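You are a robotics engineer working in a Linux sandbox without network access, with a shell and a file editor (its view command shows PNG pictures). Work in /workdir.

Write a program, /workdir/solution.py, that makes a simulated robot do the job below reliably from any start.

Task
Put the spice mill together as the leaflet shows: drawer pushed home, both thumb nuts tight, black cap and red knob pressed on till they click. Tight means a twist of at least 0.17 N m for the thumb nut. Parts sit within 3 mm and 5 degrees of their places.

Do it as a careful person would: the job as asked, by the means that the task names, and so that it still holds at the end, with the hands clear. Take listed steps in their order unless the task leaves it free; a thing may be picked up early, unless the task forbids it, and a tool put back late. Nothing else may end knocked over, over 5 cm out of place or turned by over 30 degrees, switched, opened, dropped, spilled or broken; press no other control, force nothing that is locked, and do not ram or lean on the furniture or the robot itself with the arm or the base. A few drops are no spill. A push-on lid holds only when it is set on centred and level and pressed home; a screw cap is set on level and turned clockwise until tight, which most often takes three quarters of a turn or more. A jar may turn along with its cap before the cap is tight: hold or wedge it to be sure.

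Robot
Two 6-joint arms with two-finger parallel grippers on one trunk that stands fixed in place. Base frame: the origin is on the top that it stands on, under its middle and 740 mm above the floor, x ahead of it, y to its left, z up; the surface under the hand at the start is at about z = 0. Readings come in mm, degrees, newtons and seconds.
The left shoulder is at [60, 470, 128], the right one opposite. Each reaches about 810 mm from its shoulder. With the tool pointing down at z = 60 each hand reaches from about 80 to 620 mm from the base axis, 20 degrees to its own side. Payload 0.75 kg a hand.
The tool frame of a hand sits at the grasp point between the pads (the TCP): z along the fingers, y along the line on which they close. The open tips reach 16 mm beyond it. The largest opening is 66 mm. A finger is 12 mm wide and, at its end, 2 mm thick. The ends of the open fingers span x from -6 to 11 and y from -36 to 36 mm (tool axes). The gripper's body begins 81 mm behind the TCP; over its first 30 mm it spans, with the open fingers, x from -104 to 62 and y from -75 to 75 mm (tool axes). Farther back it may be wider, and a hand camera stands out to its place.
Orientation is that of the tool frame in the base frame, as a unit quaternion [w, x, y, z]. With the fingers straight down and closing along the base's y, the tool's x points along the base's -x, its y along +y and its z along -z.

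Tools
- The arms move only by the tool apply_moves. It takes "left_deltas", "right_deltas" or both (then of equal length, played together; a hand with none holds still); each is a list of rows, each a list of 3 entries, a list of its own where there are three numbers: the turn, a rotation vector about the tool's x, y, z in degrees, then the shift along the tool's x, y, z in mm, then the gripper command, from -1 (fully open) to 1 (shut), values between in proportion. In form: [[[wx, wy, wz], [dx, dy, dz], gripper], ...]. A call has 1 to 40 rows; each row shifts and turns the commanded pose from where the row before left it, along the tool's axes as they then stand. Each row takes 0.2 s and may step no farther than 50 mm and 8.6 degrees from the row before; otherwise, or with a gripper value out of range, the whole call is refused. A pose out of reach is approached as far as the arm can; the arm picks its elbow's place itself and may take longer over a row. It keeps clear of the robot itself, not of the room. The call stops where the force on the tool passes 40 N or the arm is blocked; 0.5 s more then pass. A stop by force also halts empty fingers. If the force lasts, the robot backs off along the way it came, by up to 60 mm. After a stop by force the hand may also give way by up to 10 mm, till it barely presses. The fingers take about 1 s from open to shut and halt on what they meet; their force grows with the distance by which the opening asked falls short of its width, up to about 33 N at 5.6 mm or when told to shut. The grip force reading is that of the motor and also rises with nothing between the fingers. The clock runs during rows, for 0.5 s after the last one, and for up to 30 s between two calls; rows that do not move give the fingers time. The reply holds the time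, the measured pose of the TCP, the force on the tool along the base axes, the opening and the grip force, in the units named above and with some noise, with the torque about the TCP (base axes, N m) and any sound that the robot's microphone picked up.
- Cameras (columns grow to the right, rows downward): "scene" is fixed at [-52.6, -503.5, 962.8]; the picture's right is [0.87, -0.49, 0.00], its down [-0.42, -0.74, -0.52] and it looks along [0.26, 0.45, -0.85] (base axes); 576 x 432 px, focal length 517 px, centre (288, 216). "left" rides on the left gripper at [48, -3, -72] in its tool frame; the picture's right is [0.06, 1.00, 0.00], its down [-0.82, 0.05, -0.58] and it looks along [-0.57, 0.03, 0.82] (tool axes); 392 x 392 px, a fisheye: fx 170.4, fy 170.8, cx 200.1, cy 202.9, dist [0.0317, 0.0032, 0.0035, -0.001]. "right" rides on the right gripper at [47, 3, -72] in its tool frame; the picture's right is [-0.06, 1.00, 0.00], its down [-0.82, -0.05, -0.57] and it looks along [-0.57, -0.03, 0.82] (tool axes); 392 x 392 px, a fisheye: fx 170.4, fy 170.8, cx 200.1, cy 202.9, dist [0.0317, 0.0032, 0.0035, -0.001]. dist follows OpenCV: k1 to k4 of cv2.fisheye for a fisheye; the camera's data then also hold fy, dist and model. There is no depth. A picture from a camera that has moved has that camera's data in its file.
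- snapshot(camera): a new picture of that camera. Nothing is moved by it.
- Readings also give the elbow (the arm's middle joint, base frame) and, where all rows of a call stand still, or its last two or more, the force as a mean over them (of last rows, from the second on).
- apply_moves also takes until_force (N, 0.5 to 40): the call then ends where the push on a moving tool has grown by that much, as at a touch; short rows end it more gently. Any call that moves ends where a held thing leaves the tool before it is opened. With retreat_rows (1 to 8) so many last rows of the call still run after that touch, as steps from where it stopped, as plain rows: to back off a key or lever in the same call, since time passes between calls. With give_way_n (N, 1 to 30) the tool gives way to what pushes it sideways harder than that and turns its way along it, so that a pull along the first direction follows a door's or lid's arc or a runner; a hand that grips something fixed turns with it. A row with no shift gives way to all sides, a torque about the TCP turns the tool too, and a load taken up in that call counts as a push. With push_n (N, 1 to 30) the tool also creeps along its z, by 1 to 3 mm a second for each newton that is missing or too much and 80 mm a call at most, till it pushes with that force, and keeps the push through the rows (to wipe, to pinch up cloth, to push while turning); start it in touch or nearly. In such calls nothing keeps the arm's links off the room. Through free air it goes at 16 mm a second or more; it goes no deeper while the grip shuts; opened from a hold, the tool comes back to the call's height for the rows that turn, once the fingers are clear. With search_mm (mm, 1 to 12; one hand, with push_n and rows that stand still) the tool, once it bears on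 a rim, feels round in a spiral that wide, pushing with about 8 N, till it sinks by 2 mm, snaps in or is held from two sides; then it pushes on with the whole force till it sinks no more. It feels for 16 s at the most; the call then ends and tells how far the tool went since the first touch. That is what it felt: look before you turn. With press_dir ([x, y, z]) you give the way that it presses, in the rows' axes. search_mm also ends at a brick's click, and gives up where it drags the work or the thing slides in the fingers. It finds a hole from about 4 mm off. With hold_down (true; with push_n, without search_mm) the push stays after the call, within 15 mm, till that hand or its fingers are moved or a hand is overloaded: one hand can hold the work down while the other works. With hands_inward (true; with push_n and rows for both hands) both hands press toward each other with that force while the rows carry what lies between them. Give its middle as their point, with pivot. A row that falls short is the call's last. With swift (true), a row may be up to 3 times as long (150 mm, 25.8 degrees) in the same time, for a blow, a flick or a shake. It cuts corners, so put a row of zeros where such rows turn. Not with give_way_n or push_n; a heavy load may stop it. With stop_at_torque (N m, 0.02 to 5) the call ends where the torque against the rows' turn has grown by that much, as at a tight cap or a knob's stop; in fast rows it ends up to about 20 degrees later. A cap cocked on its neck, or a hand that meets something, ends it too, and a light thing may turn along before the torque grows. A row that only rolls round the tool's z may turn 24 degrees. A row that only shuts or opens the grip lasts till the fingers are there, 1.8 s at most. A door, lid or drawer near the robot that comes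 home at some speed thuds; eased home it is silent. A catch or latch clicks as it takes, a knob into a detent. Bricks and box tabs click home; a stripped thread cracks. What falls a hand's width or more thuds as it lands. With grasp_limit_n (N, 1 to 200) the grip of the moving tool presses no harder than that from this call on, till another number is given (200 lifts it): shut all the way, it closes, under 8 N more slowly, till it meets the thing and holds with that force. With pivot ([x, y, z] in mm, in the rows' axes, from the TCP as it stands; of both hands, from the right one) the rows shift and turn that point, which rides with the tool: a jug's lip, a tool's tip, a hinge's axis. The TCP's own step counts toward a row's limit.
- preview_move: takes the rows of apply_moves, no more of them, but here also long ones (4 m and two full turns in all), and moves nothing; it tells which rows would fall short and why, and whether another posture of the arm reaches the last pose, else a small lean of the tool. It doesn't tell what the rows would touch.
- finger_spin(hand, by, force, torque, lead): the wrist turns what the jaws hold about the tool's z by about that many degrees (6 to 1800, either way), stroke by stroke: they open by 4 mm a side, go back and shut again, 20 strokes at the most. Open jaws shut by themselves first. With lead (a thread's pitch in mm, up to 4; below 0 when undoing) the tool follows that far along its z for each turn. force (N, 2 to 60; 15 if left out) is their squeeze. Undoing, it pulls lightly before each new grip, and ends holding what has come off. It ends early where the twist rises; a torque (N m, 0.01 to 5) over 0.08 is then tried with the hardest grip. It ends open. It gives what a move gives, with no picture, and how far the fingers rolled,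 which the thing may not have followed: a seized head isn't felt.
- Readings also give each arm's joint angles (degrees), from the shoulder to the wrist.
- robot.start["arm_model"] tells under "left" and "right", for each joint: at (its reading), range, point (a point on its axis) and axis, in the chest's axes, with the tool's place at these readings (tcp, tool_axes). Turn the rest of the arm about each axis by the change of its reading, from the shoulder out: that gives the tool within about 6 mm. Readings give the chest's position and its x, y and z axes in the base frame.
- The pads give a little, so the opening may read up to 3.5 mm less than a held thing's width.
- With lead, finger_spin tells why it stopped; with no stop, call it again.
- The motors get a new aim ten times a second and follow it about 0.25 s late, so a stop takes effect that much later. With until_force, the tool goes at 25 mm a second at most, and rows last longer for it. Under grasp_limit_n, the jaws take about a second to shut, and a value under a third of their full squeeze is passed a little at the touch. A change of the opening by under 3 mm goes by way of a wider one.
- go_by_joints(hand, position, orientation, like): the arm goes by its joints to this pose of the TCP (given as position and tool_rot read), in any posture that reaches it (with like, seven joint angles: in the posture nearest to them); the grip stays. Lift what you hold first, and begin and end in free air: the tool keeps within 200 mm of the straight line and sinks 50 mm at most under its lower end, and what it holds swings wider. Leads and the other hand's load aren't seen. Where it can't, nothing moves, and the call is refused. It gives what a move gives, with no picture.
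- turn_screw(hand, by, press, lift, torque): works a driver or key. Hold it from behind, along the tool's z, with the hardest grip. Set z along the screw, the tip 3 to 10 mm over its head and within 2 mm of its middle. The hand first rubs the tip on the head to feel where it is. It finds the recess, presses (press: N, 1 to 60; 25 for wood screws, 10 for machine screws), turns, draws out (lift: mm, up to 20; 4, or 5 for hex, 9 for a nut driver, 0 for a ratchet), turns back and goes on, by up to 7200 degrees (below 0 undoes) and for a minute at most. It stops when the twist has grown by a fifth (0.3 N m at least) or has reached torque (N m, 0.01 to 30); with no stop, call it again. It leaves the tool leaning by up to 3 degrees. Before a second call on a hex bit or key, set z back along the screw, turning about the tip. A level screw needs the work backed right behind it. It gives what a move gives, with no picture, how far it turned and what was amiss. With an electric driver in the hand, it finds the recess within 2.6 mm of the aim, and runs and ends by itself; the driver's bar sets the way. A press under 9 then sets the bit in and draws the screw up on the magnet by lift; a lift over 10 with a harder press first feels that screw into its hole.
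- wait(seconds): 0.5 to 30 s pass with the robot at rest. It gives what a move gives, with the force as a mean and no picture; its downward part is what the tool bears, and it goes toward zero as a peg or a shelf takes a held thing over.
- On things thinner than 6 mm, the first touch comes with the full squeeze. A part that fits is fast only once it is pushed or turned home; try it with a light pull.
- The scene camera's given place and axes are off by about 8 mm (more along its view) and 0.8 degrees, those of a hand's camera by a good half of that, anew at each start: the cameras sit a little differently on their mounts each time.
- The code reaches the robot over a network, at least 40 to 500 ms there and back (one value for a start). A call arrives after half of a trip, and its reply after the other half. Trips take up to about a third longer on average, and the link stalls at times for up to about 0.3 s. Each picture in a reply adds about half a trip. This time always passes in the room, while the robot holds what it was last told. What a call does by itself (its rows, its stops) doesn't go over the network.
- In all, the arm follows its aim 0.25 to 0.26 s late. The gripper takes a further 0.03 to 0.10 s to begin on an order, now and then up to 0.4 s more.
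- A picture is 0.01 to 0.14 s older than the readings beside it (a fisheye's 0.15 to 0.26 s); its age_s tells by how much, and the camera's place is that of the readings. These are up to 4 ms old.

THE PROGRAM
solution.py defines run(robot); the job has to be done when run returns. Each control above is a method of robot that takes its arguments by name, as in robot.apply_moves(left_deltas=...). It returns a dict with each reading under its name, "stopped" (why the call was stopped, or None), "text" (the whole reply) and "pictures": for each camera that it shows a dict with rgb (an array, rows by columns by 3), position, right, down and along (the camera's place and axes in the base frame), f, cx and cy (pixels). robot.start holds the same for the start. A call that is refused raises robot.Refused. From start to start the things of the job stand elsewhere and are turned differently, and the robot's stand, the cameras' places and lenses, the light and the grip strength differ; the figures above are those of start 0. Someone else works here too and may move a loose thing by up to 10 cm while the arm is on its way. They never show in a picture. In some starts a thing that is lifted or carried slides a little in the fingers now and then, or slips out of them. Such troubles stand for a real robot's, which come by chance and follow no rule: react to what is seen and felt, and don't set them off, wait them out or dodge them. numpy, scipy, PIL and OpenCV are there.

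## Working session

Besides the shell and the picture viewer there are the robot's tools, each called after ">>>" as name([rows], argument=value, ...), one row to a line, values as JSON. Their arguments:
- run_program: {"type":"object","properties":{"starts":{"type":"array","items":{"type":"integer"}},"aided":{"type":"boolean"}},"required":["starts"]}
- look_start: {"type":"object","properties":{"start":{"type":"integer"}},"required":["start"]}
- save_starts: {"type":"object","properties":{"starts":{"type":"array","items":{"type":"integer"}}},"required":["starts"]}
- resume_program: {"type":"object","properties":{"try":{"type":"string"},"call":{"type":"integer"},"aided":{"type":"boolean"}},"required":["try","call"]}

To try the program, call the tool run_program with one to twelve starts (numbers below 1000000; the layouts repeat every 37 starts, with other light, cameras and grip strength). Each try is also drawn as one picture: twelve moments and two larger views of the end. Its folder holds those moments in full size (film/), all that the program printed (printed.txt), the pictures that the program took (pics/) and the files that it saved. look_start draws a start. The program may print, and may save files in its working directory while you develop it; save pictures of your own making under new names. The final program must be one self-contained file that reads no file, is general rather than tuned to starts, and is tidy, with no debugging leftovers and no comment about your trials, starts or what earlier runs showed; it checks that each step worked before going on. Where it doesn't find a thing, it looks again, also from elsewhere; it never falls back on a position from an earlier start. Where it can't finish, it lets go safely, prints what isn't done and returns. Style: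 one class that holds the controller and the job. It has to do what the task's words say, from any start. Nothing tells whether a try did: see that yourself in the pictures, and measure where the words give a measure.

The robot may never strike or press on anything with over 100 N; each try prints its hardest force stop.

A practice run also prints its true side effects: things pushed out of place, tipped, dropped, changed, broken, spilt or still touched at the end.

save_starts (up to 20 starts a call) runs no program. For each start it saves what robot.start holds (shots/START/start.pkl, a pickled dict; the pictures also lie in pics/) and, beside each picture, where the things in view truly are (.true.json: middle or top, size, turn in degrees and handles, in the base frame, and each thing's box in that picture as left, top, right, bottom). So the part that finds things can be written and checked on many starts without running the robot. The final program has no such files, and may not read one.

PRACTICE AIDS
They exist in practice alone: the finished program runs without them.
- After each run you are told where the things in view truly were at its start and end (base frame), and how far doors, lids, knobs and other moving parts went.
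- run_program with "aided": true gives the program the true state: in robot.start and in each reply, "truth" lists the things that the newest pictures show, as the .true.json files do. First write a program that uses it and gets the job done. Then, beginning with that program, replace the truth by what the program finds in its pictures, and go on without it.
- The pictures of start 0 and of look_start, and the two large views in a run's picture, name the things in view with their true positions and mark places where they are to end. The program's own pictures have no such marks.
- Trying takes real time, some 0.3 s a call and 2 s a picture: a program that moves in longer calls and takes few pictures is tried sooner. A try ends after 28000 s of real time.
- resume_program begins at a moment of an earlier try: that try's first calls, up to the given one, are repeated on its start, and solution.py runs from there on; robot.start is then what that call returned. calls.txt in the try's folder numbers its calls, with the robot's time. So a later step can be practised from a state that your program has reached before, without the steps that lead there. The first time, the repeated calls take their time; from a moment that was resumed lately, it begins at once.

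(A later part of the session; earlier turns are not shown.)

```bash
cd /workdir && ls && wc -l src/*.py
```

```text
__pycache__
c1.py
c2.py
cl.py
cov.py
d1.py
d2.py
d3.py
d4.py
d5.py
d6.py
d7.py
d8.py
d9.py
dev.py
e1.pkl
e1.py
e2.py
ed.py
f1.py
f2.py
fake.py
fm.py
fr.py
fr2.py
h1.py
h2.py
h3.py
lay.py
m1.pkl
m1.py
mk.sh
mm.py
mont.py
mv.py
n.sh
off.py
p1.py
p2.py
pics
pl.py
pl2.py
prof.py
q1.py
q2.py
q3.py
q4.py
r1.py
runs
sh.py
sh2.py
shots
slides.py
solution.py
src
src_bak_1315
src_bak_1420
start0
t1.py
t_mill.py
tab.py
tr.py
v
w1.py
w2.py
w3.py
z.py
    95 src/a_geom.py
   132 src/b_shape.py
    39 src/c_arm.py
   192 src/d_vis.py
    76 src/e_hand.py
    91 src/f_parts.py
   331 src/g_move.py
   205 src/h_survey.py
   219 src/i_find.py
   175 src/j_plan.py
   171 src/k_pick.py
    76 src/l_fit.py
   107 src/m_screw.py
    73 src/n_drawer.py
   151 src/p_job.py
    38 src/x1.py
    41 src/x2.py
    65 src/x3.py
    33 src/x4.py
    14 src/x5.py
    15 src/x6.py
    16 src/x7.py
     5 src/x8.py
     5 src/x9.py
    57 src/x_base.py
    95 src/x_log.py
  2517 total
```

```bash
cd /workdir && cat src/a_geom.py src/b_shape.py src/c_arm.py
```

```text
"""Puts the spice mill together in the order of its leaflet.

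Lengths are in mm and angles in degrees; a pose is a 4 x 4 matrix. The parts are
found by fitting the edges of their models to the hand cameras' pictures.
"""
from contextlib import suppress
from types import SimpleNamespace as Record

import cv2
import numpy as np
from scipy.optimize import least_squares
from scipy.spatial import cKDTree
from scipy.spatial.transform import Rotation

X, Y, Z = np.eye(3)
norm = np.linalg.norm


# ---------------------------------------------------------------- geometry

def unit(v):
    return v / np.maximum(norm(v, axis=-1, keepdims=True), 1e-9)


def rot(vector):
    vector = np.radians(np.asarray(vector, float))
    if vector.ndim == 1:
        return cv2.Rodrigues(vector)[0]
    return Rotation.from_rotvec(vector).as_matrix()


def rotvec(matrix):
    return np.degrees(Rotation.from_matrix(matrix[..., :3, :3]).as_rotvec())


def pose(position=(0, 0, 0), rotation=np.eye(3)):
    out = np.zeros(np.shape(position)[:-1] + (4, 4))
    out[..., :3, :3], out[..., :3, 3], out[..., 3, 3] = rotation, position, 1
    return out


def shift(x=0.0, y=0.0, z=0.0):
    return pose((x, y, z))


def turn(vector, about=(0, 0, 0)):
    rotation = rot(vector)
    return pose(about - rotation @ about, rotation)


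def inv(frame):
    back = np.swapaxes(frame[..., :3, :3], -1, -2)
    return pose(-(back @ frame[..., :3, 3:])[..., 0], back)


def apply(frame, points):
    """Points of a frame in the outer frame; a stack of frames gives a stack of results."""
    origin = frame[:3, 3] if frame.ndim == 2 else frame[:, None, :3, 3]
    return np.asarray(points, float) @ np.swapaxes(frame[..., :3, :3], -1, -2) + origin


def nudge(frame, step, about=(0, 0, 0)):
    """Shifts by step[:3] and turns by step[3:] round a point of the frame, in outer axes."""
    return shift(*step[:3]) @ turn(step[3:], apply(frame, about)) @ frame


def angle(a, b):
    return float(np.degrees(np.arccos(np.clip(unit(a) @ unit(b), -1, 1))))


def swing(a, b):
    """The shortest rotation vector that takes direction a to direction b."""
    return unit(np.cross(a, b)) * angle(a, b)


def heading(v):
    return float(np.degrees(np.arctan2(v[1], v[0])))


def wrap(degrees, period=360.0):
    return (degrees + period / 2) % period - period / 2


def hand_rotation(yaw, lean=0.0):
    """Fingers down; the hand camera looks toward yaw, and the fingers lean that way."""
    return rot(Z * yaw) @ rot(-Y * lean) @ np.diag([-1.0, 1.0, -1.0])


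def between(a, b, share):
    return pose(a[:3, 3] + share * (b - a)[:3, 3],
                rot(share * rotvec(b[:3, :3] @ a[:3, :3].T)) @ a[:3, :3])


def tilt_of(frame):
    return angle(frame[:3, 2], Z)


# ---------------------------------------------------------------- shapes

def box(x, y, z, cut=False, edges=True, mouth=Z):
    """A block; one that is cut out of the solids before it is open toward mouth."""
    low, high = np.array([x, y, z], float).T
    return Record(kind='box', low=low, high=high, cut=cut, edges=edges, beyond=30 * cut * mouth)


def lathe(profile, at=(0, 0), cut=False, edges=True, axis=2):
    """A solid of revolution from (height, radius) pairs; it runs along z, or along y."""
    frame = shift(at[0], at[1]) if axis == 2 else shift(at[0], 0, at[1]) @ turn(-90 * X)
    return Record(kind='lathe', profile=np.array(profile, float), frame=frame, cut=cut,
                  edges=edges)


def rod(radius, low, high, **more):
    return lathe([(low, radius), (high, radius)], **more)


def depth_in(solid, points):
    """About how far the points lie inside a solid; below zero outside."""
    if solid.kind == 'box':
        d = np.minimum(points - (solid.low + np.minimum(solid.beyond, 0)),
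                       solid.high + np.maximum(solid.beyond, 0) - points)
        return np.minimum(np.minimum(d[..., 0], d[..., 1]), d[..., 2])
    local = apply(inv(solid.frame), points)
    heights, radii = solid.profile.T
    z = local[..., 2]
    across = np.interp(z, heights, radii) - np.hypot(local[..., 0], local[..., 1])
    return np.minimum(across, np.minimum(z - heights[0], heights[-1] + 30 * solid.cut - z))


def depth_in_shape(form, points):
    depth = np.full(points.shape[:-1], -1e3)
    for solid in form.solids:
        inside = depth_in(solid, points)
        if solid.cut:
            depth = np.minimum(depth, -inside - 0.01)
        else:
            depth = np.maximum(depth, inside)
    return depth


def shape(solids, spacing=5.0, probes=30):
    """Samples the creases of the solids, and notes the cones whose outline depends on the view."""
    points, tangents, cones, corners = [], [], [], []
    for solid in solids:
        if solid.kind == 'box':
            ends = (solid.low, solid.high)
            corners += ends
            for a in range(3 * solid.edges):
                b, c = (a + 1) % 3, (a + 2) % 3
                count = int(round((solid.high[a] - solid.low[a]) / spacing))
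                for i, j in ((0, 0), (0, 1), (1, 0), (1, 1)):
                    line = np.zeros((count, 3))
                    line[:, a] = np.interp(np.arange(count) + 0.5, (0, count),
                                           (solid.low[a], solid.high[a]))
                    line[:, b], line[:, c] = ends[i][b], ends[j][c]
                    points.append(line)
                    tangents.append(np.tile(np.eye(3)[a], (count, 1)))
            continue
        profile, widest = solid.profile, solid.profile[:, 1].max()
        corners += list(apply(solid.frame, [(-widest, -widest, profile[0, 0]),
                                            (widest, widest, profile[-1, 0])]))
        if not solid.edges:
            continue
        slopes = np.arctan2(*np.diff(profile, axis=0).T[::-1])
        bends = np.abs(np.diff(np.r_[np.pi / 2, slopes, -np.pi / 2]))
        for (z, r), bend in zip(profile, bends):
            if bend > np.radians(32) and r > 1:
                a = np.linspace(0, 2 * np.pi, max(10, int(2 * np.pi * r / spacing)), False)
                ring = np.c_[r * np.cos(a), r * np.sin(a), np.full(len(a), z)]
                points.append(apply(solid.frame, ring))
                tangents.append(np.c_[-np.sin(a), np.cos(a), 0 * a] @ solid.frame[:3, :3].T)
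        for (z0, r0), (z1, r1) in zip(profile, profile[1:]):
            if not solid.cut and z1 - z0 > 0.5:
                count = max(1, int(round(np.hypot(z1 - z0, r1 - r0) / spacing * 1.5)))
                along = (np.arange(count) + 0.5) / count
                cones.append((solid.frame, z0 + along * (z1 - z0), r0 + along * (r1 - r0),
                              (r1 - r0) / (z1 - z0)))
    low, high = np.min(corners, axis=0), np.max(corners, axis=0)
    form = Record(solids=solids, cones=cones, low=low, high=high, middle=(low + high) / 2,
                  reach=norm(high - low) / 2, spacing=spacing,
                  probes=np.linspace(0, 1, probes) ** 1.4)
    points = np.vstack(points or [np.zeros((0, 3))])
    tangents = np.vstack(tangents or [np.zeros((0, 3))])
    keep = np.abs(depth_in_shape(form, points)) < 0.1
    form.points, form.tangents = points[keep], tangents[keep]
    cloud = np.random.default_rng(0).uniform(low, high, (1500, 3))
    form.core = cloud[np.argsort(-depth_in_shape(form, cloud))[:60]]
    return form


def wire(points, tangents, middle=(0, 0, 0)):
    """A shape that is nothing but these runs of edge points."""
    return Record(points=np.vstack(points), tangents=np.vstack(tangents), cones=[], solids=[],
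                  low=np.zeros(3), high=np.zeros(3), middle=np.array(middle, float))


def edges_seen_from(form, eye):
    """Crease and outline points with their tangents; the eye is given in the shape's frame."""
    points, tangents = [form.points], [form.tangents]
    for frame, z, r, slope in form.cones:
        e = apply(inv(frame), eye)
        cosine = (r[0] + slope * (e[2] - z[0])) / max(np.hypot(e[0], e[1]), 1e-6)
        if abs(cosine) < 1:
            for side in (-1, 1):
                a = np.arctan2(e[1], e[0]) + side * np.arccos(cosine)
                out = np.array([np.cos(a), np.sin(a), 0.0])
                points.append(apply(frame, r[:, None] * out + z[:, None] * Z))
                tangents.append(np.tile(frame[:3, :3] @ unit(slope * out + Z), (len(z), 1)))
    return np.vstack(points), np.vstack(tangents)


def hidden_by(form, points, eye):
    """Which points the shape hides from the eye; all in the shape's frame."""
    way = eye - points
    length = norm(way, axis=1)
    way = way / length[:, None]
    safe = np.where(np.abs(way) < 1e-9, 1e-9, way)
    a, b = (form.low - points) / safe, (form.high - points) / safe
    first = np.maximum(np.minimum(a, b).max(1), 0.4)
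    last = np.minimum(np.maximum(a, b).min(1), length)
    hidden = np.zeros(len(points), bool)
    through = np.flatnonzero(last > first)
    if len(through):
        t = first[through, None] + (last - first)[through, None] * form.probes
        samples = points[through, None] + t[..., None] * way[through, None]
        hidden[through] = (depth_in_shape(form, samples) > 0.15).any(1)
    return hidden


# ---------------------------------------------------------------- arm kinematics

UPPER_ARM = np.array([59.55, 0.0, 300.0])
FOREARM = 300.0
WRIST_TO_TCP = 199.7
JOINT_LOW = np.array([-150.0, -100.0, 16.0, -150.0, 8.0, -174.0])
JOINT_HIGH = np.array([150.0, 69.0, 170.0, 150.0, 123.0, 174.0])
FLANGE_TO_TOOL = np.array([[0.0, 0.0, 1.0], [0.0, 1.0, 0.0], [-1.0, 0.0, 0.0]])


def arm_chain(shoulder, q):
    """The elbow, the wrist and the tool's pose; joints are counted as on the right arm."""
    q = np.asarray(q, float).T[..., None]
    upper = rot(Z * q[0]) @ rot(Y * q[1])
    fore = upper @ rot(Y * (q[2] - 90))
    tool = fore @ rot(X * q[3]) @ rot(Y * q[4]) @ rot(X * q[5]) @ FLANGE_TO_TOOL
    elbow = shoulder + upper @ UPPER_ARM
    wrist = elbow + FOREARM * fore[..., 0]
    return elbow, wrist, pose(wrist + WRIST_TO_TCP * tool[..., 2], tool)


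def solve_arm(shoulder, tool):
    """Joint angles with the elbow up and the wrist bent down; None when out of reach."""
    wrist = tool[:3, 3] - WRIST_TO_TCP * tool[:3, 2] - shoulder
    out, span, upper = np.hypot(wrist[0], wrist[1]), norm(wrist), norm(UPPER_ARM)
    if not 60 < span < upper + FOREARM:
        return None
    crook = np.degrees(np.arctan2(UPPER_ARM[0], UPPER_ARM[2]))
    rise = np.arccos((upper ** 2 + span ** 2 - FOREARM ** 2) / (2 * upper * span))
    bend = np.arccos((span ** 2 - upper ** 2 - FOREARM ** 2) / (2 * upper * FOREARM))
    q0 = heading(wrist)
    q1 = np.degrees(np.arctan2(out, wrist[2]) - rise) - crook
    q2 = np.degrees(bend) + crook
    m = (rot(Z * q0) @ rot(Y * (q1 + q2 - 90))).T @ tool[:3, :3] @ FLANGE_TO_TOOL.T
    hand = np.degrees([np.arctan2(m[1, 0], -m[2, 0]), np.arccos(np.clip(m[0, 0], -1, 1)),
                       np.arctan2(m[0, 1], m[0, 2])])
    return np.array([q0, q1, q2, *hand])
```

```bash
cd /workdir && cat src/d_vis.py src/e_hand.py src/f_parts.py
```

```text
# ---------------------------------------------------------------- pictures

def lens_of(picture):
    k = np.asarray(picture.get('dist', np.zeros(4)), float)
    return Record(focal=np.array([picture['f'], picture.get('fy', picture['f'])]), k=k,
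                  centre=np.array([picture['cx'], picture['cy']]),
                  fisheye=picture.get('model') == 'fisheye')


def bent(lens, theta):
    if not lens.fisheye:
        return np.tan(np.minimum(theta, 1.5))
    k, t = lens.k, theta * theta
    return theta * (1 + t * (k[0] + t * (k[1] + t * (k[2] + t * k[3]))))


def project(lens, points):
    """Pixels of points given in the camera's frame."""
    r = np.hypot(points[..., 0], points[..., 1]) + 1e-9
    scale = bent(lens, np.minimum(np.arctan2(r, points[..., 2]), 1.7)) / r
    return points[..., :2] * scale[..., None] * lens.focal + lens.centre


def rays(lens, pixels):
    """Unit directions of pixels in the camera's frame."""
    flat = (np.asarray(pixels, float) - lens.centre) / lens.focal
    r = norm(flat, axis=-1, keepdims=True) + 1e-9
    table = np.linspace(0, 1.5, 600)
    theta = np.interp(r, bent(lens, table), table)
    return np.concatenate([flat / r * np.sin(theta), np.cos(theta)], -1)


def sample(image, pixels):
    """Bilinear values of an image at an array of pixels; zero outside."""
    flat = pixels.reshape(-1, 2).astype(np.float32)
    count = len(flat)
    flat = np.vstack([flat, np.zeros((-count % 512 or 512, 2), np.float32)])
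    values = cv2.remap(image, flat.reshape(-1, 512, 2), None, cv2.INTER_LINEAR)
    values = values.reshape(len(flat), -1)[:count]
    return values.reshape(pixels.shape[:-1] + image.shape[2:])


def prepare(picture):
    """A view: a picture's colours and gradients, with its lens."""
    rgb = picture['rgb'].astype(np.float32) / 255
    lab = cv2.cvtColor(rgb, cv2.COLOR_RGB2Lab)
    soft = cv2.GaussianBlur(lab, (0, 0), 0.6)
    gx = cv2.Scharr(soft, cv2.CV_32F, 1, 0) / 32
    gy = cv2.Scharr(soft, cv2.CV_32F, 0, 1) / 32
    tensor = np.dstack([(gx * gx - gy * gy).sum(2), 2 * (gx * gy).sum(2),
                        (gx * gx + gy * gy).sum(2)])
    lens = lens_of(picture)
    rows, columns = np.indices(lab.shape[:2])
    radius = np.hypot(columns - lens.centre[0], rows - lens.centre[1])
    free = (radius < 192 if lens.fisheye else radius >= 0).astype(np.float32)
    return Record(rgb=rgb, gx=gx, gy=gy, tensor=tensor, lens=lens, free=free, fields={})


def edge_field(view, blur):
    """Edge direction, as a doubled angle, weighted by how clear the edge is."""
    if blur not in view.fields:
        field = view.tensor[..., :2] / (view.tensor[..., 2:] + 4.0) * view.free[..., None]
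        view.fields[blur] = cv2.GaussianBlur(field, (0, 0), blur) if blur else field
    return view.fields[blur]


def visible_edges(view, form, place, covers=(), most=None):
    """Edge points and tangents of a shape at a place in the camera's frame that show there."""
    eye = inv(place)[:3, 3]
    points, tangents = edges_seen_from(form, eye)
    if most:
        keep = slice(None, None, 1 + len(points) // most)
    else:
        keep = sample(view.free, project(view.lens, apply(place, points))) > 0.9
    points, tangents = points[keep], tangents[keep]
    keep = ~hidden_by(form, points, eye)
    for other, other_place in covers:
        back = inv(other_place)
        keep[keep] = ~hidden_by(other, apply(back @ place, points[keep]), back[:3, 3])
    return points[keep], tangents[keep]


def image_normals(lens, points, tangents):
    """Pixels and edge normals for points and tangents in the camera's frame, and how much
    of the tangent's length shows."""
    pixels = project(lens, points)
    along = project(lens, points + 0.1 * tangents) - pixels
    length = norm(along, axis=-1)
    shown = length * norm(points, axis=-1) / (0.1 * lens.focal[0])
    along = along / np.maximum(length, 1e-9)[..., None]
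    return pixels, np.stack([along[..., 1], -along[..., 0]], -1), np.minimum(shown, 1)


def edge_support(view, pixels, normals, blur):
    """From -1 to 1: whether the picture has an edge there that runs the same way."""
    field = sample(edge_field(view, blur), pixels)
    nx, ny = normals[..., 0], normals[..., 1]
    return field[..., 0] * (nx * nx - ny * ny) + field[..., 1] * 2 * nx * ny


def outline_scores(view, form, places, blur, covers=()):
    """For a stack of like places in the camera's frame: the edges' support, and their count."""
    points, tangents = visible_edges(view, form, places[0], covers, 120)
    _, normals, shown = image_normals(view.lens, apply(places[0], points),
                                      tangents @ places[0][:3, :3].T)
    pixels = project(view.lens, apply(places, points).astype(np.float32))
    return (edge_support(view, pixels, normals, blur) @ shown, sample(view.free, pixels) @ shown)


def edge_peaks(view, pixels, normals, reach):
    """Offsets and strengths of the edges that cross each normal within reach."""
    offsets = np.arange(-np.ceil(reach), np.ceil(reach) + 0.1, 0.5)
    at = pixels[:, None] + offsets[:, None] * normals[:, None]
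    gx, gy = sample(view.gx, at), sample(view.gy, at)
    nx, ny = normals[:, 0, None, None], normals[:, 1, None, None]
    across = ((gx * nx + gy * ny) ** 2).sum(2)
    along = ((gx * ny - gy * nx) ** 2).sum(2)
    size = np.sqrt(across)
    before, here, after = size[:, :-2], size[:, 1:-1], size[:, 2:]
    where = offsets[1:-1] + 0.25 * (after - before) / np.maximum(2 * here - before - after, 1e-6)
    clear = np.maximum(across - 3 * along, 0) / (across + 3.0) * (size / (size + 6.0)) ** 0.5
    peak = (here > before) & (here >= after)
    return np.where(peak, where, 0), clear[:, 1:-1] * peak * sample(view.free, at)[:, 1:-1]


def evidence(view, form, place, covers=()):
    """How much of a shape's outline the picture bears out, by length and in every direction."""
    points, tangents = visible_edges(view, form, place, covers)
    if len(points) < 10:
        return 0.0
    pixels, normals, shown = image_normals(view.lens, apply(place, points),
                                           tangents @ place[:3, :3].T)
    where, strength = edge_peaks(view, pixels, normals, 3)
    support = (strength * np.exp(-0.5 * (where / 0.9) ** 2)).max(1)
    scale = view.lens.focal[0] / norm(apply(place, form.middle))
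    step = form.spacing * scale
    apart = pixels[:, None] - pixels
    crowd = np.exp(-0.5 * (((apart * normals).sum(2) / 1.2) ** 2 + (norm(apart, axis=2) / step) ** 2))
    length = 2.5 * step / crowd.sum(1) * np.minimum(1, 2 * shown)
    spread = (normals.T * length) @ normals + 1e-6 * np.eye(2)
    weakest = np.linalg.eigvals(np.linalg.solve(spread, (normals.T * length * support) @ normals))
    return float(length @ (support - 0.12) / (3.2 * scale * (form.high - form.low).sum())
                 + 0.4 * weakest.real.min())


def fit_edges(items, layout, sigma, reaches=(4, 3, 2, 1.5, 1.2), start=None):
    """Finds the numbers x for which the models' edges best lie on those in the pictures.

    items are (view, shape, covers); layout(x) gives each item's place in its camera's
    frame, covers are (shape, place) in the same frame, and sigma is the spread of x round zero.
    """
    sigma = np.asarray(sigma, float)
    x = np.zeros(len(sigma)) if start is None else np.array(start, float)
    prior = np.diag(sigma ** -2.0)
    steps = np.diag(np.minimum(sigma, 1.0) * 0.02)
    edges, information, support, counts = None, prior, [], []
    for stage, reach in enumerate(reaches):
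        places = layout(x)
        if stage % 2 == 0:
            edges = [visible_edges(view, form, place, covers)
                     for (view, form, covers), place in zip(items, places)]
        moved = [layout(x + step) for step in steps]
        slopes, wheres, strengths, counts = [], [], [], []
        for i, ((view, _, _), (points, tangents)) in enumerate(zip(items, edges)):
            inside = apply(places[i], points)
            pixels, normals, shown = image_normals(view.lens, inside,
                                                   tangents @ places[i][:3, :3].T)
            others = np.array([apply(m[i], points) for m in moved])
            slopes.append(((project(view.lens, others) - pixels) * normals).sum(2).T
                          / np.diag(steps))
            where, strength = edge_peaks(view, pixels, normals, 1.5 * reach + 1)
            wheres.append(where)
            strengths.append(strength * np.minimum(1, 1.5 * shown)[:, None])
            counts.append(len(points))
        slope, where, strength = np.vstack(slopes), np.vstack(wheres), np.vstack(strengths)
        change = np.zeros(len(x))
        for width in reach * np.array([1.0, 0.8, 0.65, 0.5, 0.5]):
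            miss = where - (slope @ change)[:, None]
            liking = strength * np.exp(-0.5 * (miss / width) ** 2)
            support = liking.max(1, initial=0)
            sharp = liking ** 3
            target = (sharp * where).sum(1) / (sharp.sum(1) + 1e-12)
            weight = support / max(0.6, width) ** 2
            information = (slope.T * weight) @ slope + prior
            change = np.linalg.solve(information, slope.T @ (weight * target) - prior @ x)
        x = x + change
    parts = np.split(support, np.cumsum(counts)[:-1])
    return Record(x=x, score=float(support.sum() / (len(support) + 5)), information=information,
                  scores=[float(p.sum() / (len(p) + 5)) for p in parts], counts=counts,
                  oddness=float(x @ prior @ x))


# ---------------------------------------------------------------- the hand

TIP = 16.0
PAD_X, PAD_Z = 3.5, 10.0
FINGER_LINES = (((8.5, 0, 16), (-1.1, 0, 16), 6), ((-1.1, 0, 16), (-24, 6.33, -47.1), 24),
                ((8.5, 2.28, 16), (16.74, 18.87, -24.1), 16))
FINGER_CORNERS = np.array([(8.5, 0, 16), (-1.1, 0, 16), (8.5, 2.3, 16), (-27, 6.5, -56),
                           (-20, 8, -80), (20, 23, -36), (30, 24, -45), (33, 24, -55),
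                           (30, 5, -47), (20, 26, -80)])


def finger_edges(width):
    """The fingers' outline as the hand camera sees it, in the tool's frame."""
    points, tangents = [], []
    for side in (-1, 1):
        for a, b, count in FINGER_LINES:
            a, b = ((np.array(p) + Y * width / 2) * (1, side, 1) for p in (a, b))
            along = (np.arange(count)[:, None] + 0.7) / (count + 0.4)
            points.append(a + along * (b - a))
            tangents.append(np.tile(unit(b - a), (count, 1)))
    return wire(points, tangents)


def mask_fingers(view, mount, width):
    """Marks the fingers and the gripper's body as not free in a hand camera's view."""
    taken = np.zeros(view.free.shape, np.uint8)
    along = np.linspace(0, 1, 8)[:, None, None, None]
    for side in (-1, 1):
        corners = (FINGER_CORNERS + Y * width / 2) * (1, side, 1)
        filled = (corners[:, None] * along + corners[None] * (1 - along)).reshape(-1, 3)
        pixels = project(view.lens, apply(inv(mount), filled))
        cv2.fillConvexPoly(taken, cv2.convexHull(np.round(pixels).astype(np.int32)), 1)
    taken[335:] = 1
    view.free = view.free * (cv2.dilate(taken, np.ones((5, 5), np.uint8)) == 0)
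    view.fields = {}


def find_mount(views, nominal):
    """The camera's true seat on the hand, from views that show the fingers."""
    forms = [finger_edges(view.width) for view in views]
    offsets = np.stack(np.meshgrid(*[np.arange(-13, 14, 1.0)] * 3), -1).reshape(-1, 3)
    score = -0.0002 * (offsets ** 2).sum(1)
    for view, form in zip(views, forms):
        pixels, normals, _ = image_normals(view.lens,
                                           apply(inv(nominal), form.points - offsets[:, None]),
                                           (form.tangents @ nominal[:3, :3])[None])
        score = score + edge_support(view, pixels, normals, 1.0).mean(1)
    found = fit_edges([(view, form, ()) for view, form in zip(views, forms)],
                      lambda x: [inv(nudge(nominal, x))] * len(views),
                      (12, 12, 12, 1, 1, 1), (2, 1.5, 1.2, 1.2),
                      np.r_[offsets[score.argmax()], 0, 0, 0])
    return nudge(nominal, found.x), found.score


def hand_balls(width):
    """Balls (x, y, z, radius) that fill the hand, in the tool's frame."""
    balls = []
    for z in (14.5, 11, 7, 2, -4, -11, -18, -25, -34, -45, -58, -70):
        back = min(TIP - z, 66)
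        radius = min(1.15 + 0.157 * back, 10)
        low, high = -1.1 - 0.363 * back + radius, 8.5 + 0.2 * back - radius
        if -40 < z < 0:
            balls += [(x, side * (width / 2 + 0.1 * back + 2 * radius - 2), z, 2)
                      for x in (low - radius + 2, high + radius - 2) for side in (-1, 1)]
        high += 9 * (z < -40)
        for x in np.linspace(low, high, 2 + int((high - low) / radius / 1.6)):
            balls += [(x, side * (width / 2 + 0.1 * back + radius), z, radius) for side in (-1, 1)]
    balls += [(x, y, -92, 15) for x in (-20, 0, 20) for y in np.linspace(-62, 62, 8)]
    balls += [(x, y, -76, 10) for x in (-14, 14) for y in np.linspace(-60, 60, 7)]
    balls += [(52, 0, -78, 13), (38, 0, -88, 10), (-80, 0, -128, 30), (-50, 0, -130, 22),
              (0, 0, -125, 34), (0, 0, -160, 36), (0, 0, -200, 40)]
    balls = np.array(balls, float)
    balls[:, 3] += 0.04 * np.maximum(-balls[:, 2], 0)
    return balls


# ---------------------------------------------------------------- the things on the table

STUDS = (-42.0, 42.0)
CRANK_THROW = 70.0
DRAWER_NOSE, DRAWER_KNOB = np.array([0, 55.5, 0]), np.array([0, -55, 18.5])
SPINDLE_SQUARE, KNOB_SEAT = np.array([0, 0, 164.5]), np.array([CRANK_THROW, 0, 157])
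LEAFLET_LEAN, SPINDLE_LYING = 27.0, 96.0
HOLDERS = {'spindle': shift(70, 75, 6), 'bridge': shift(-43, 15, 25)}

MILL = shape([box((-70, 70), (-115, 60), (0, 12)), box((-52.2, 52.2), (-52.2, 52.2), (12, 80)),
              box((-36, 36), (-52.25, -52.2), (57, 72)),
              box((-25, 25), (-25, 25), (74, 80), cut=True), rod(18, 52, 74, cut=True),
              box((-29.7, 29.7), (-52.2, 44), (12, 52), cut=True, mouth=-Y),
              rod(8, 55, 64), rod(4.5, 57, 64, cut=True)]
             + [rod(6, 80, 127.5, at=(x, 0)) for x in STUDS]
             + [rod(3, 127.5, 148, at=(x, 0)) for x in STUDS], 5.0, 45)
WORKS_BOARD = shape([box((-120, 120), (-115, 115), (0, 17))], 9.0, 8)
CRANK_BOARD = shape([box((-100, 100), (-80, 80), (0, 10))], 7.0, 8)
LEAFLET = shape([box((-210, 210), (0, 1), (0, 297))], 12.0, 4)

DRAWER = shape([box((-27.7, 27.7), (-33.2, 55.5), (0, 35.5)),
                box((-29.4, 29.4), (-37.7, -33.2), (0, 35.5)),
                box((-23.9, 23.9), (-33.2, 51.8), (3.7, 35.5), cut=True),
                lathe([(-55, 4.5), (-52.3, 7.4), (-37.7, 3.2)], at=(0, 18.5), axis=1)], 4.0, 45)
RING = shape([rod(17, 0, 8), box((-24, 24), (-24, 24), (8, 14)), rod(18.5, 14, 26),
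              rod(15, 0, 26, cut=True)], 3.0)
SPINDLE = shape([rod(4, 0, 8.5), lathe([(8.5, 13), (21, 13), (36.6, 6)]), rod(4.1, 36.6, 95.3),
                 box((-3, 3), (-3, 3), (95.3, 110.6)), rod(2.6, 110.6, 121)], 2.5)
SPINDLE_HEAD = shape([rod(4.1, 80, 95.3)] + SPINDLE.solids[3:], 1.5)
HOPPER = shape([lathe([(0, 22.4), (10.5, 22.4), (27, 28.3), (45.5, 29)]),
                lathe([(0, 20.2), (10.5, 20.2), (27, 26.3), (45.5, 27.4)], cut=True)], 3.5, 60)
BRIDGE = shape([box((-54, 54), (-11, 11), (0, 8)), rod(4.4, 0, 8, cut=True)]
               + [rod(3.4, 0, 8, at=(x, 0), cut=True) for x in STUDS], 3.0)
NUT = shape([rod(7, 0, 5), rod(12.4, 5, 14), rod(3, 0, 14, cut=True)], 2.0)
SPACER = shape([rod(9, 0, 17.5), rod(4.4, 0, 17.5, cut=True)], 2.0)
CRANK = shape([rod(11, 0, 14), box((0, 71), (-7.9, 7.9), (0, 4)), rod(7.9, 0, 4, at=(71, 0)),
               rod(3.8, 4, 19, at=(CRANK_THROW, 0)), rod(2.5, 19, 21, at=(CRANK_THROW, 0), edges=False),
               box((-3.1, 3.1), (-3.1, 3.1), (0, 14), cut=True)], 2.5)
KNOB = shape([lathe([(0, 9), (16, 9), (21, 12), (30.3, 12.6), (36, 8)]), rod(3.7, 0, 0.4)], 2.2)
CAP = shape([rod(8, 0, 14), lathe([(14, 6), (16, 1)], edges=False), rod(2.8, 0, 0.4)], 1.8)

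MILL_BULK = shape([box((-54, 54), (-54, 54), (0, 82), edges=False),
                   box((-56, 56), (-28, 28), (82, 150), edges=False)], probes=8)
POLE = shape([rod(55, 0, 90, edges=False), rod(32, 90, 900, edges=False)])
ARM_BASE = shape([rod(105, 0, 25, edges=False), rod(75, 25, 170, edges=False)])
UNSURVEYED = shape([box((100, 900), (-900, 900), (0, 150), edges=False),
                    box((520, 900), (-900, 900), (0, 270), edges=False)])


def part_list():
    """The parts in the leaflet's order.

    tone is the part's lightness, redness and yellowness against the table. seat is its place on
    the mill, and period the turn after which it fits again. It is held at grip, where it is width
    wide, with the hand turned by a multiple of grip_step from grip_yaw. stops are the heights
    over the seat at which it meets something, and rest that to which it sinks without force.
    """
    def part(name, form, tone, seat, period, grip, width, stops, rest=0, grip_yaw=0, grip_step=15):
        return Record(name=name, form=form, tone=tone, seat=shift(*seat), period=period,
                      grip=np.array(grip, float), width=width, stops=stops, rest=rest,
                      grip_yaw=grip_yaw, grip_step=grip_step, holder=HOLDERS.get(name),
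                      place=None, held=None, move=None, lost=False, seated=False, done=False)

    brass = (0.8, 0.09, 0.55)
    return [
        part('drawer', DRAWER, (0.88, 0.12, 0.24), (0, -19.5, 15), 360, (0, -14, 25), 55.4, (),
             grip_yaw=90, grip_step=360),
        part('ring burr', RING, (0.72, 0.01, 0), (0, 0, 67), 90, (0, 0, 22.5), 37, (50, 14)),
        part('spindle', SPINDLE, (0.5, 0.09, 0.2), (0, 0, 56.5), 90, (0, 0, 88), 8.2, (35.5,)),
        part('hopper', HOPPER, (0.45, 0.27, 0.45), (0, 0, 81), 0, (0, 0, 38), 57.5, (97.5, 12)),
        part('bridge', BRIDGE, (0.47, 0.01, 0), (0, 0, 127.5), 180, (0, 0, 4), 22, (50, 20.5),
             grip_step=180),
        part('thumb nut', NUT, brass, (STUDS[0], 0, 135.5), 0, (0, 0, 9.5), 24.6, (12.5,), 5.5),
        part('thumb nut', NUT, brass, (STUDS[1], 0, 135.5), 0, (0, 0, 9.5), 24.6, (12.5,), 5.5),
        part('spacer', SPACER, (1.3, 0.01, 0), (0, 0, 135.5), 0, (0, 0, 11), 18, (42,)),
        part('crank', CRANK, (0.9, 0.01, 0), (0, 0, 153), 360, (0, 0, 11), 22, (24.5,)),
        part('red knob', KNOB, (0.67, 0.5, 0.18), KNOB_SEAT, 0, (0, 0, 26), 24.6, (17,), 3),
        part('black cap', CAP, (0.42, 0.01, 0), (0, 0, 167.5), 0, (0, 0, 9), 16, (10,), 3)]


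def opening_for(part):
    return min(max(part.width + 15, 24), 66)


def off_colour(part, tones):
    """How unlike the part's colour these tones are; about 1 is usual for the part itself."""
    light, red, yellow = part.tone
    return ((np.log(tones[..., 0] / light) / 0.35) ** 2 + ((tones[..., 1] - red) / 0.08) ** 2
            + ((tones[..., 2] - yellow) / (0.07 + 0.35 * yellow)) ** 2)
```

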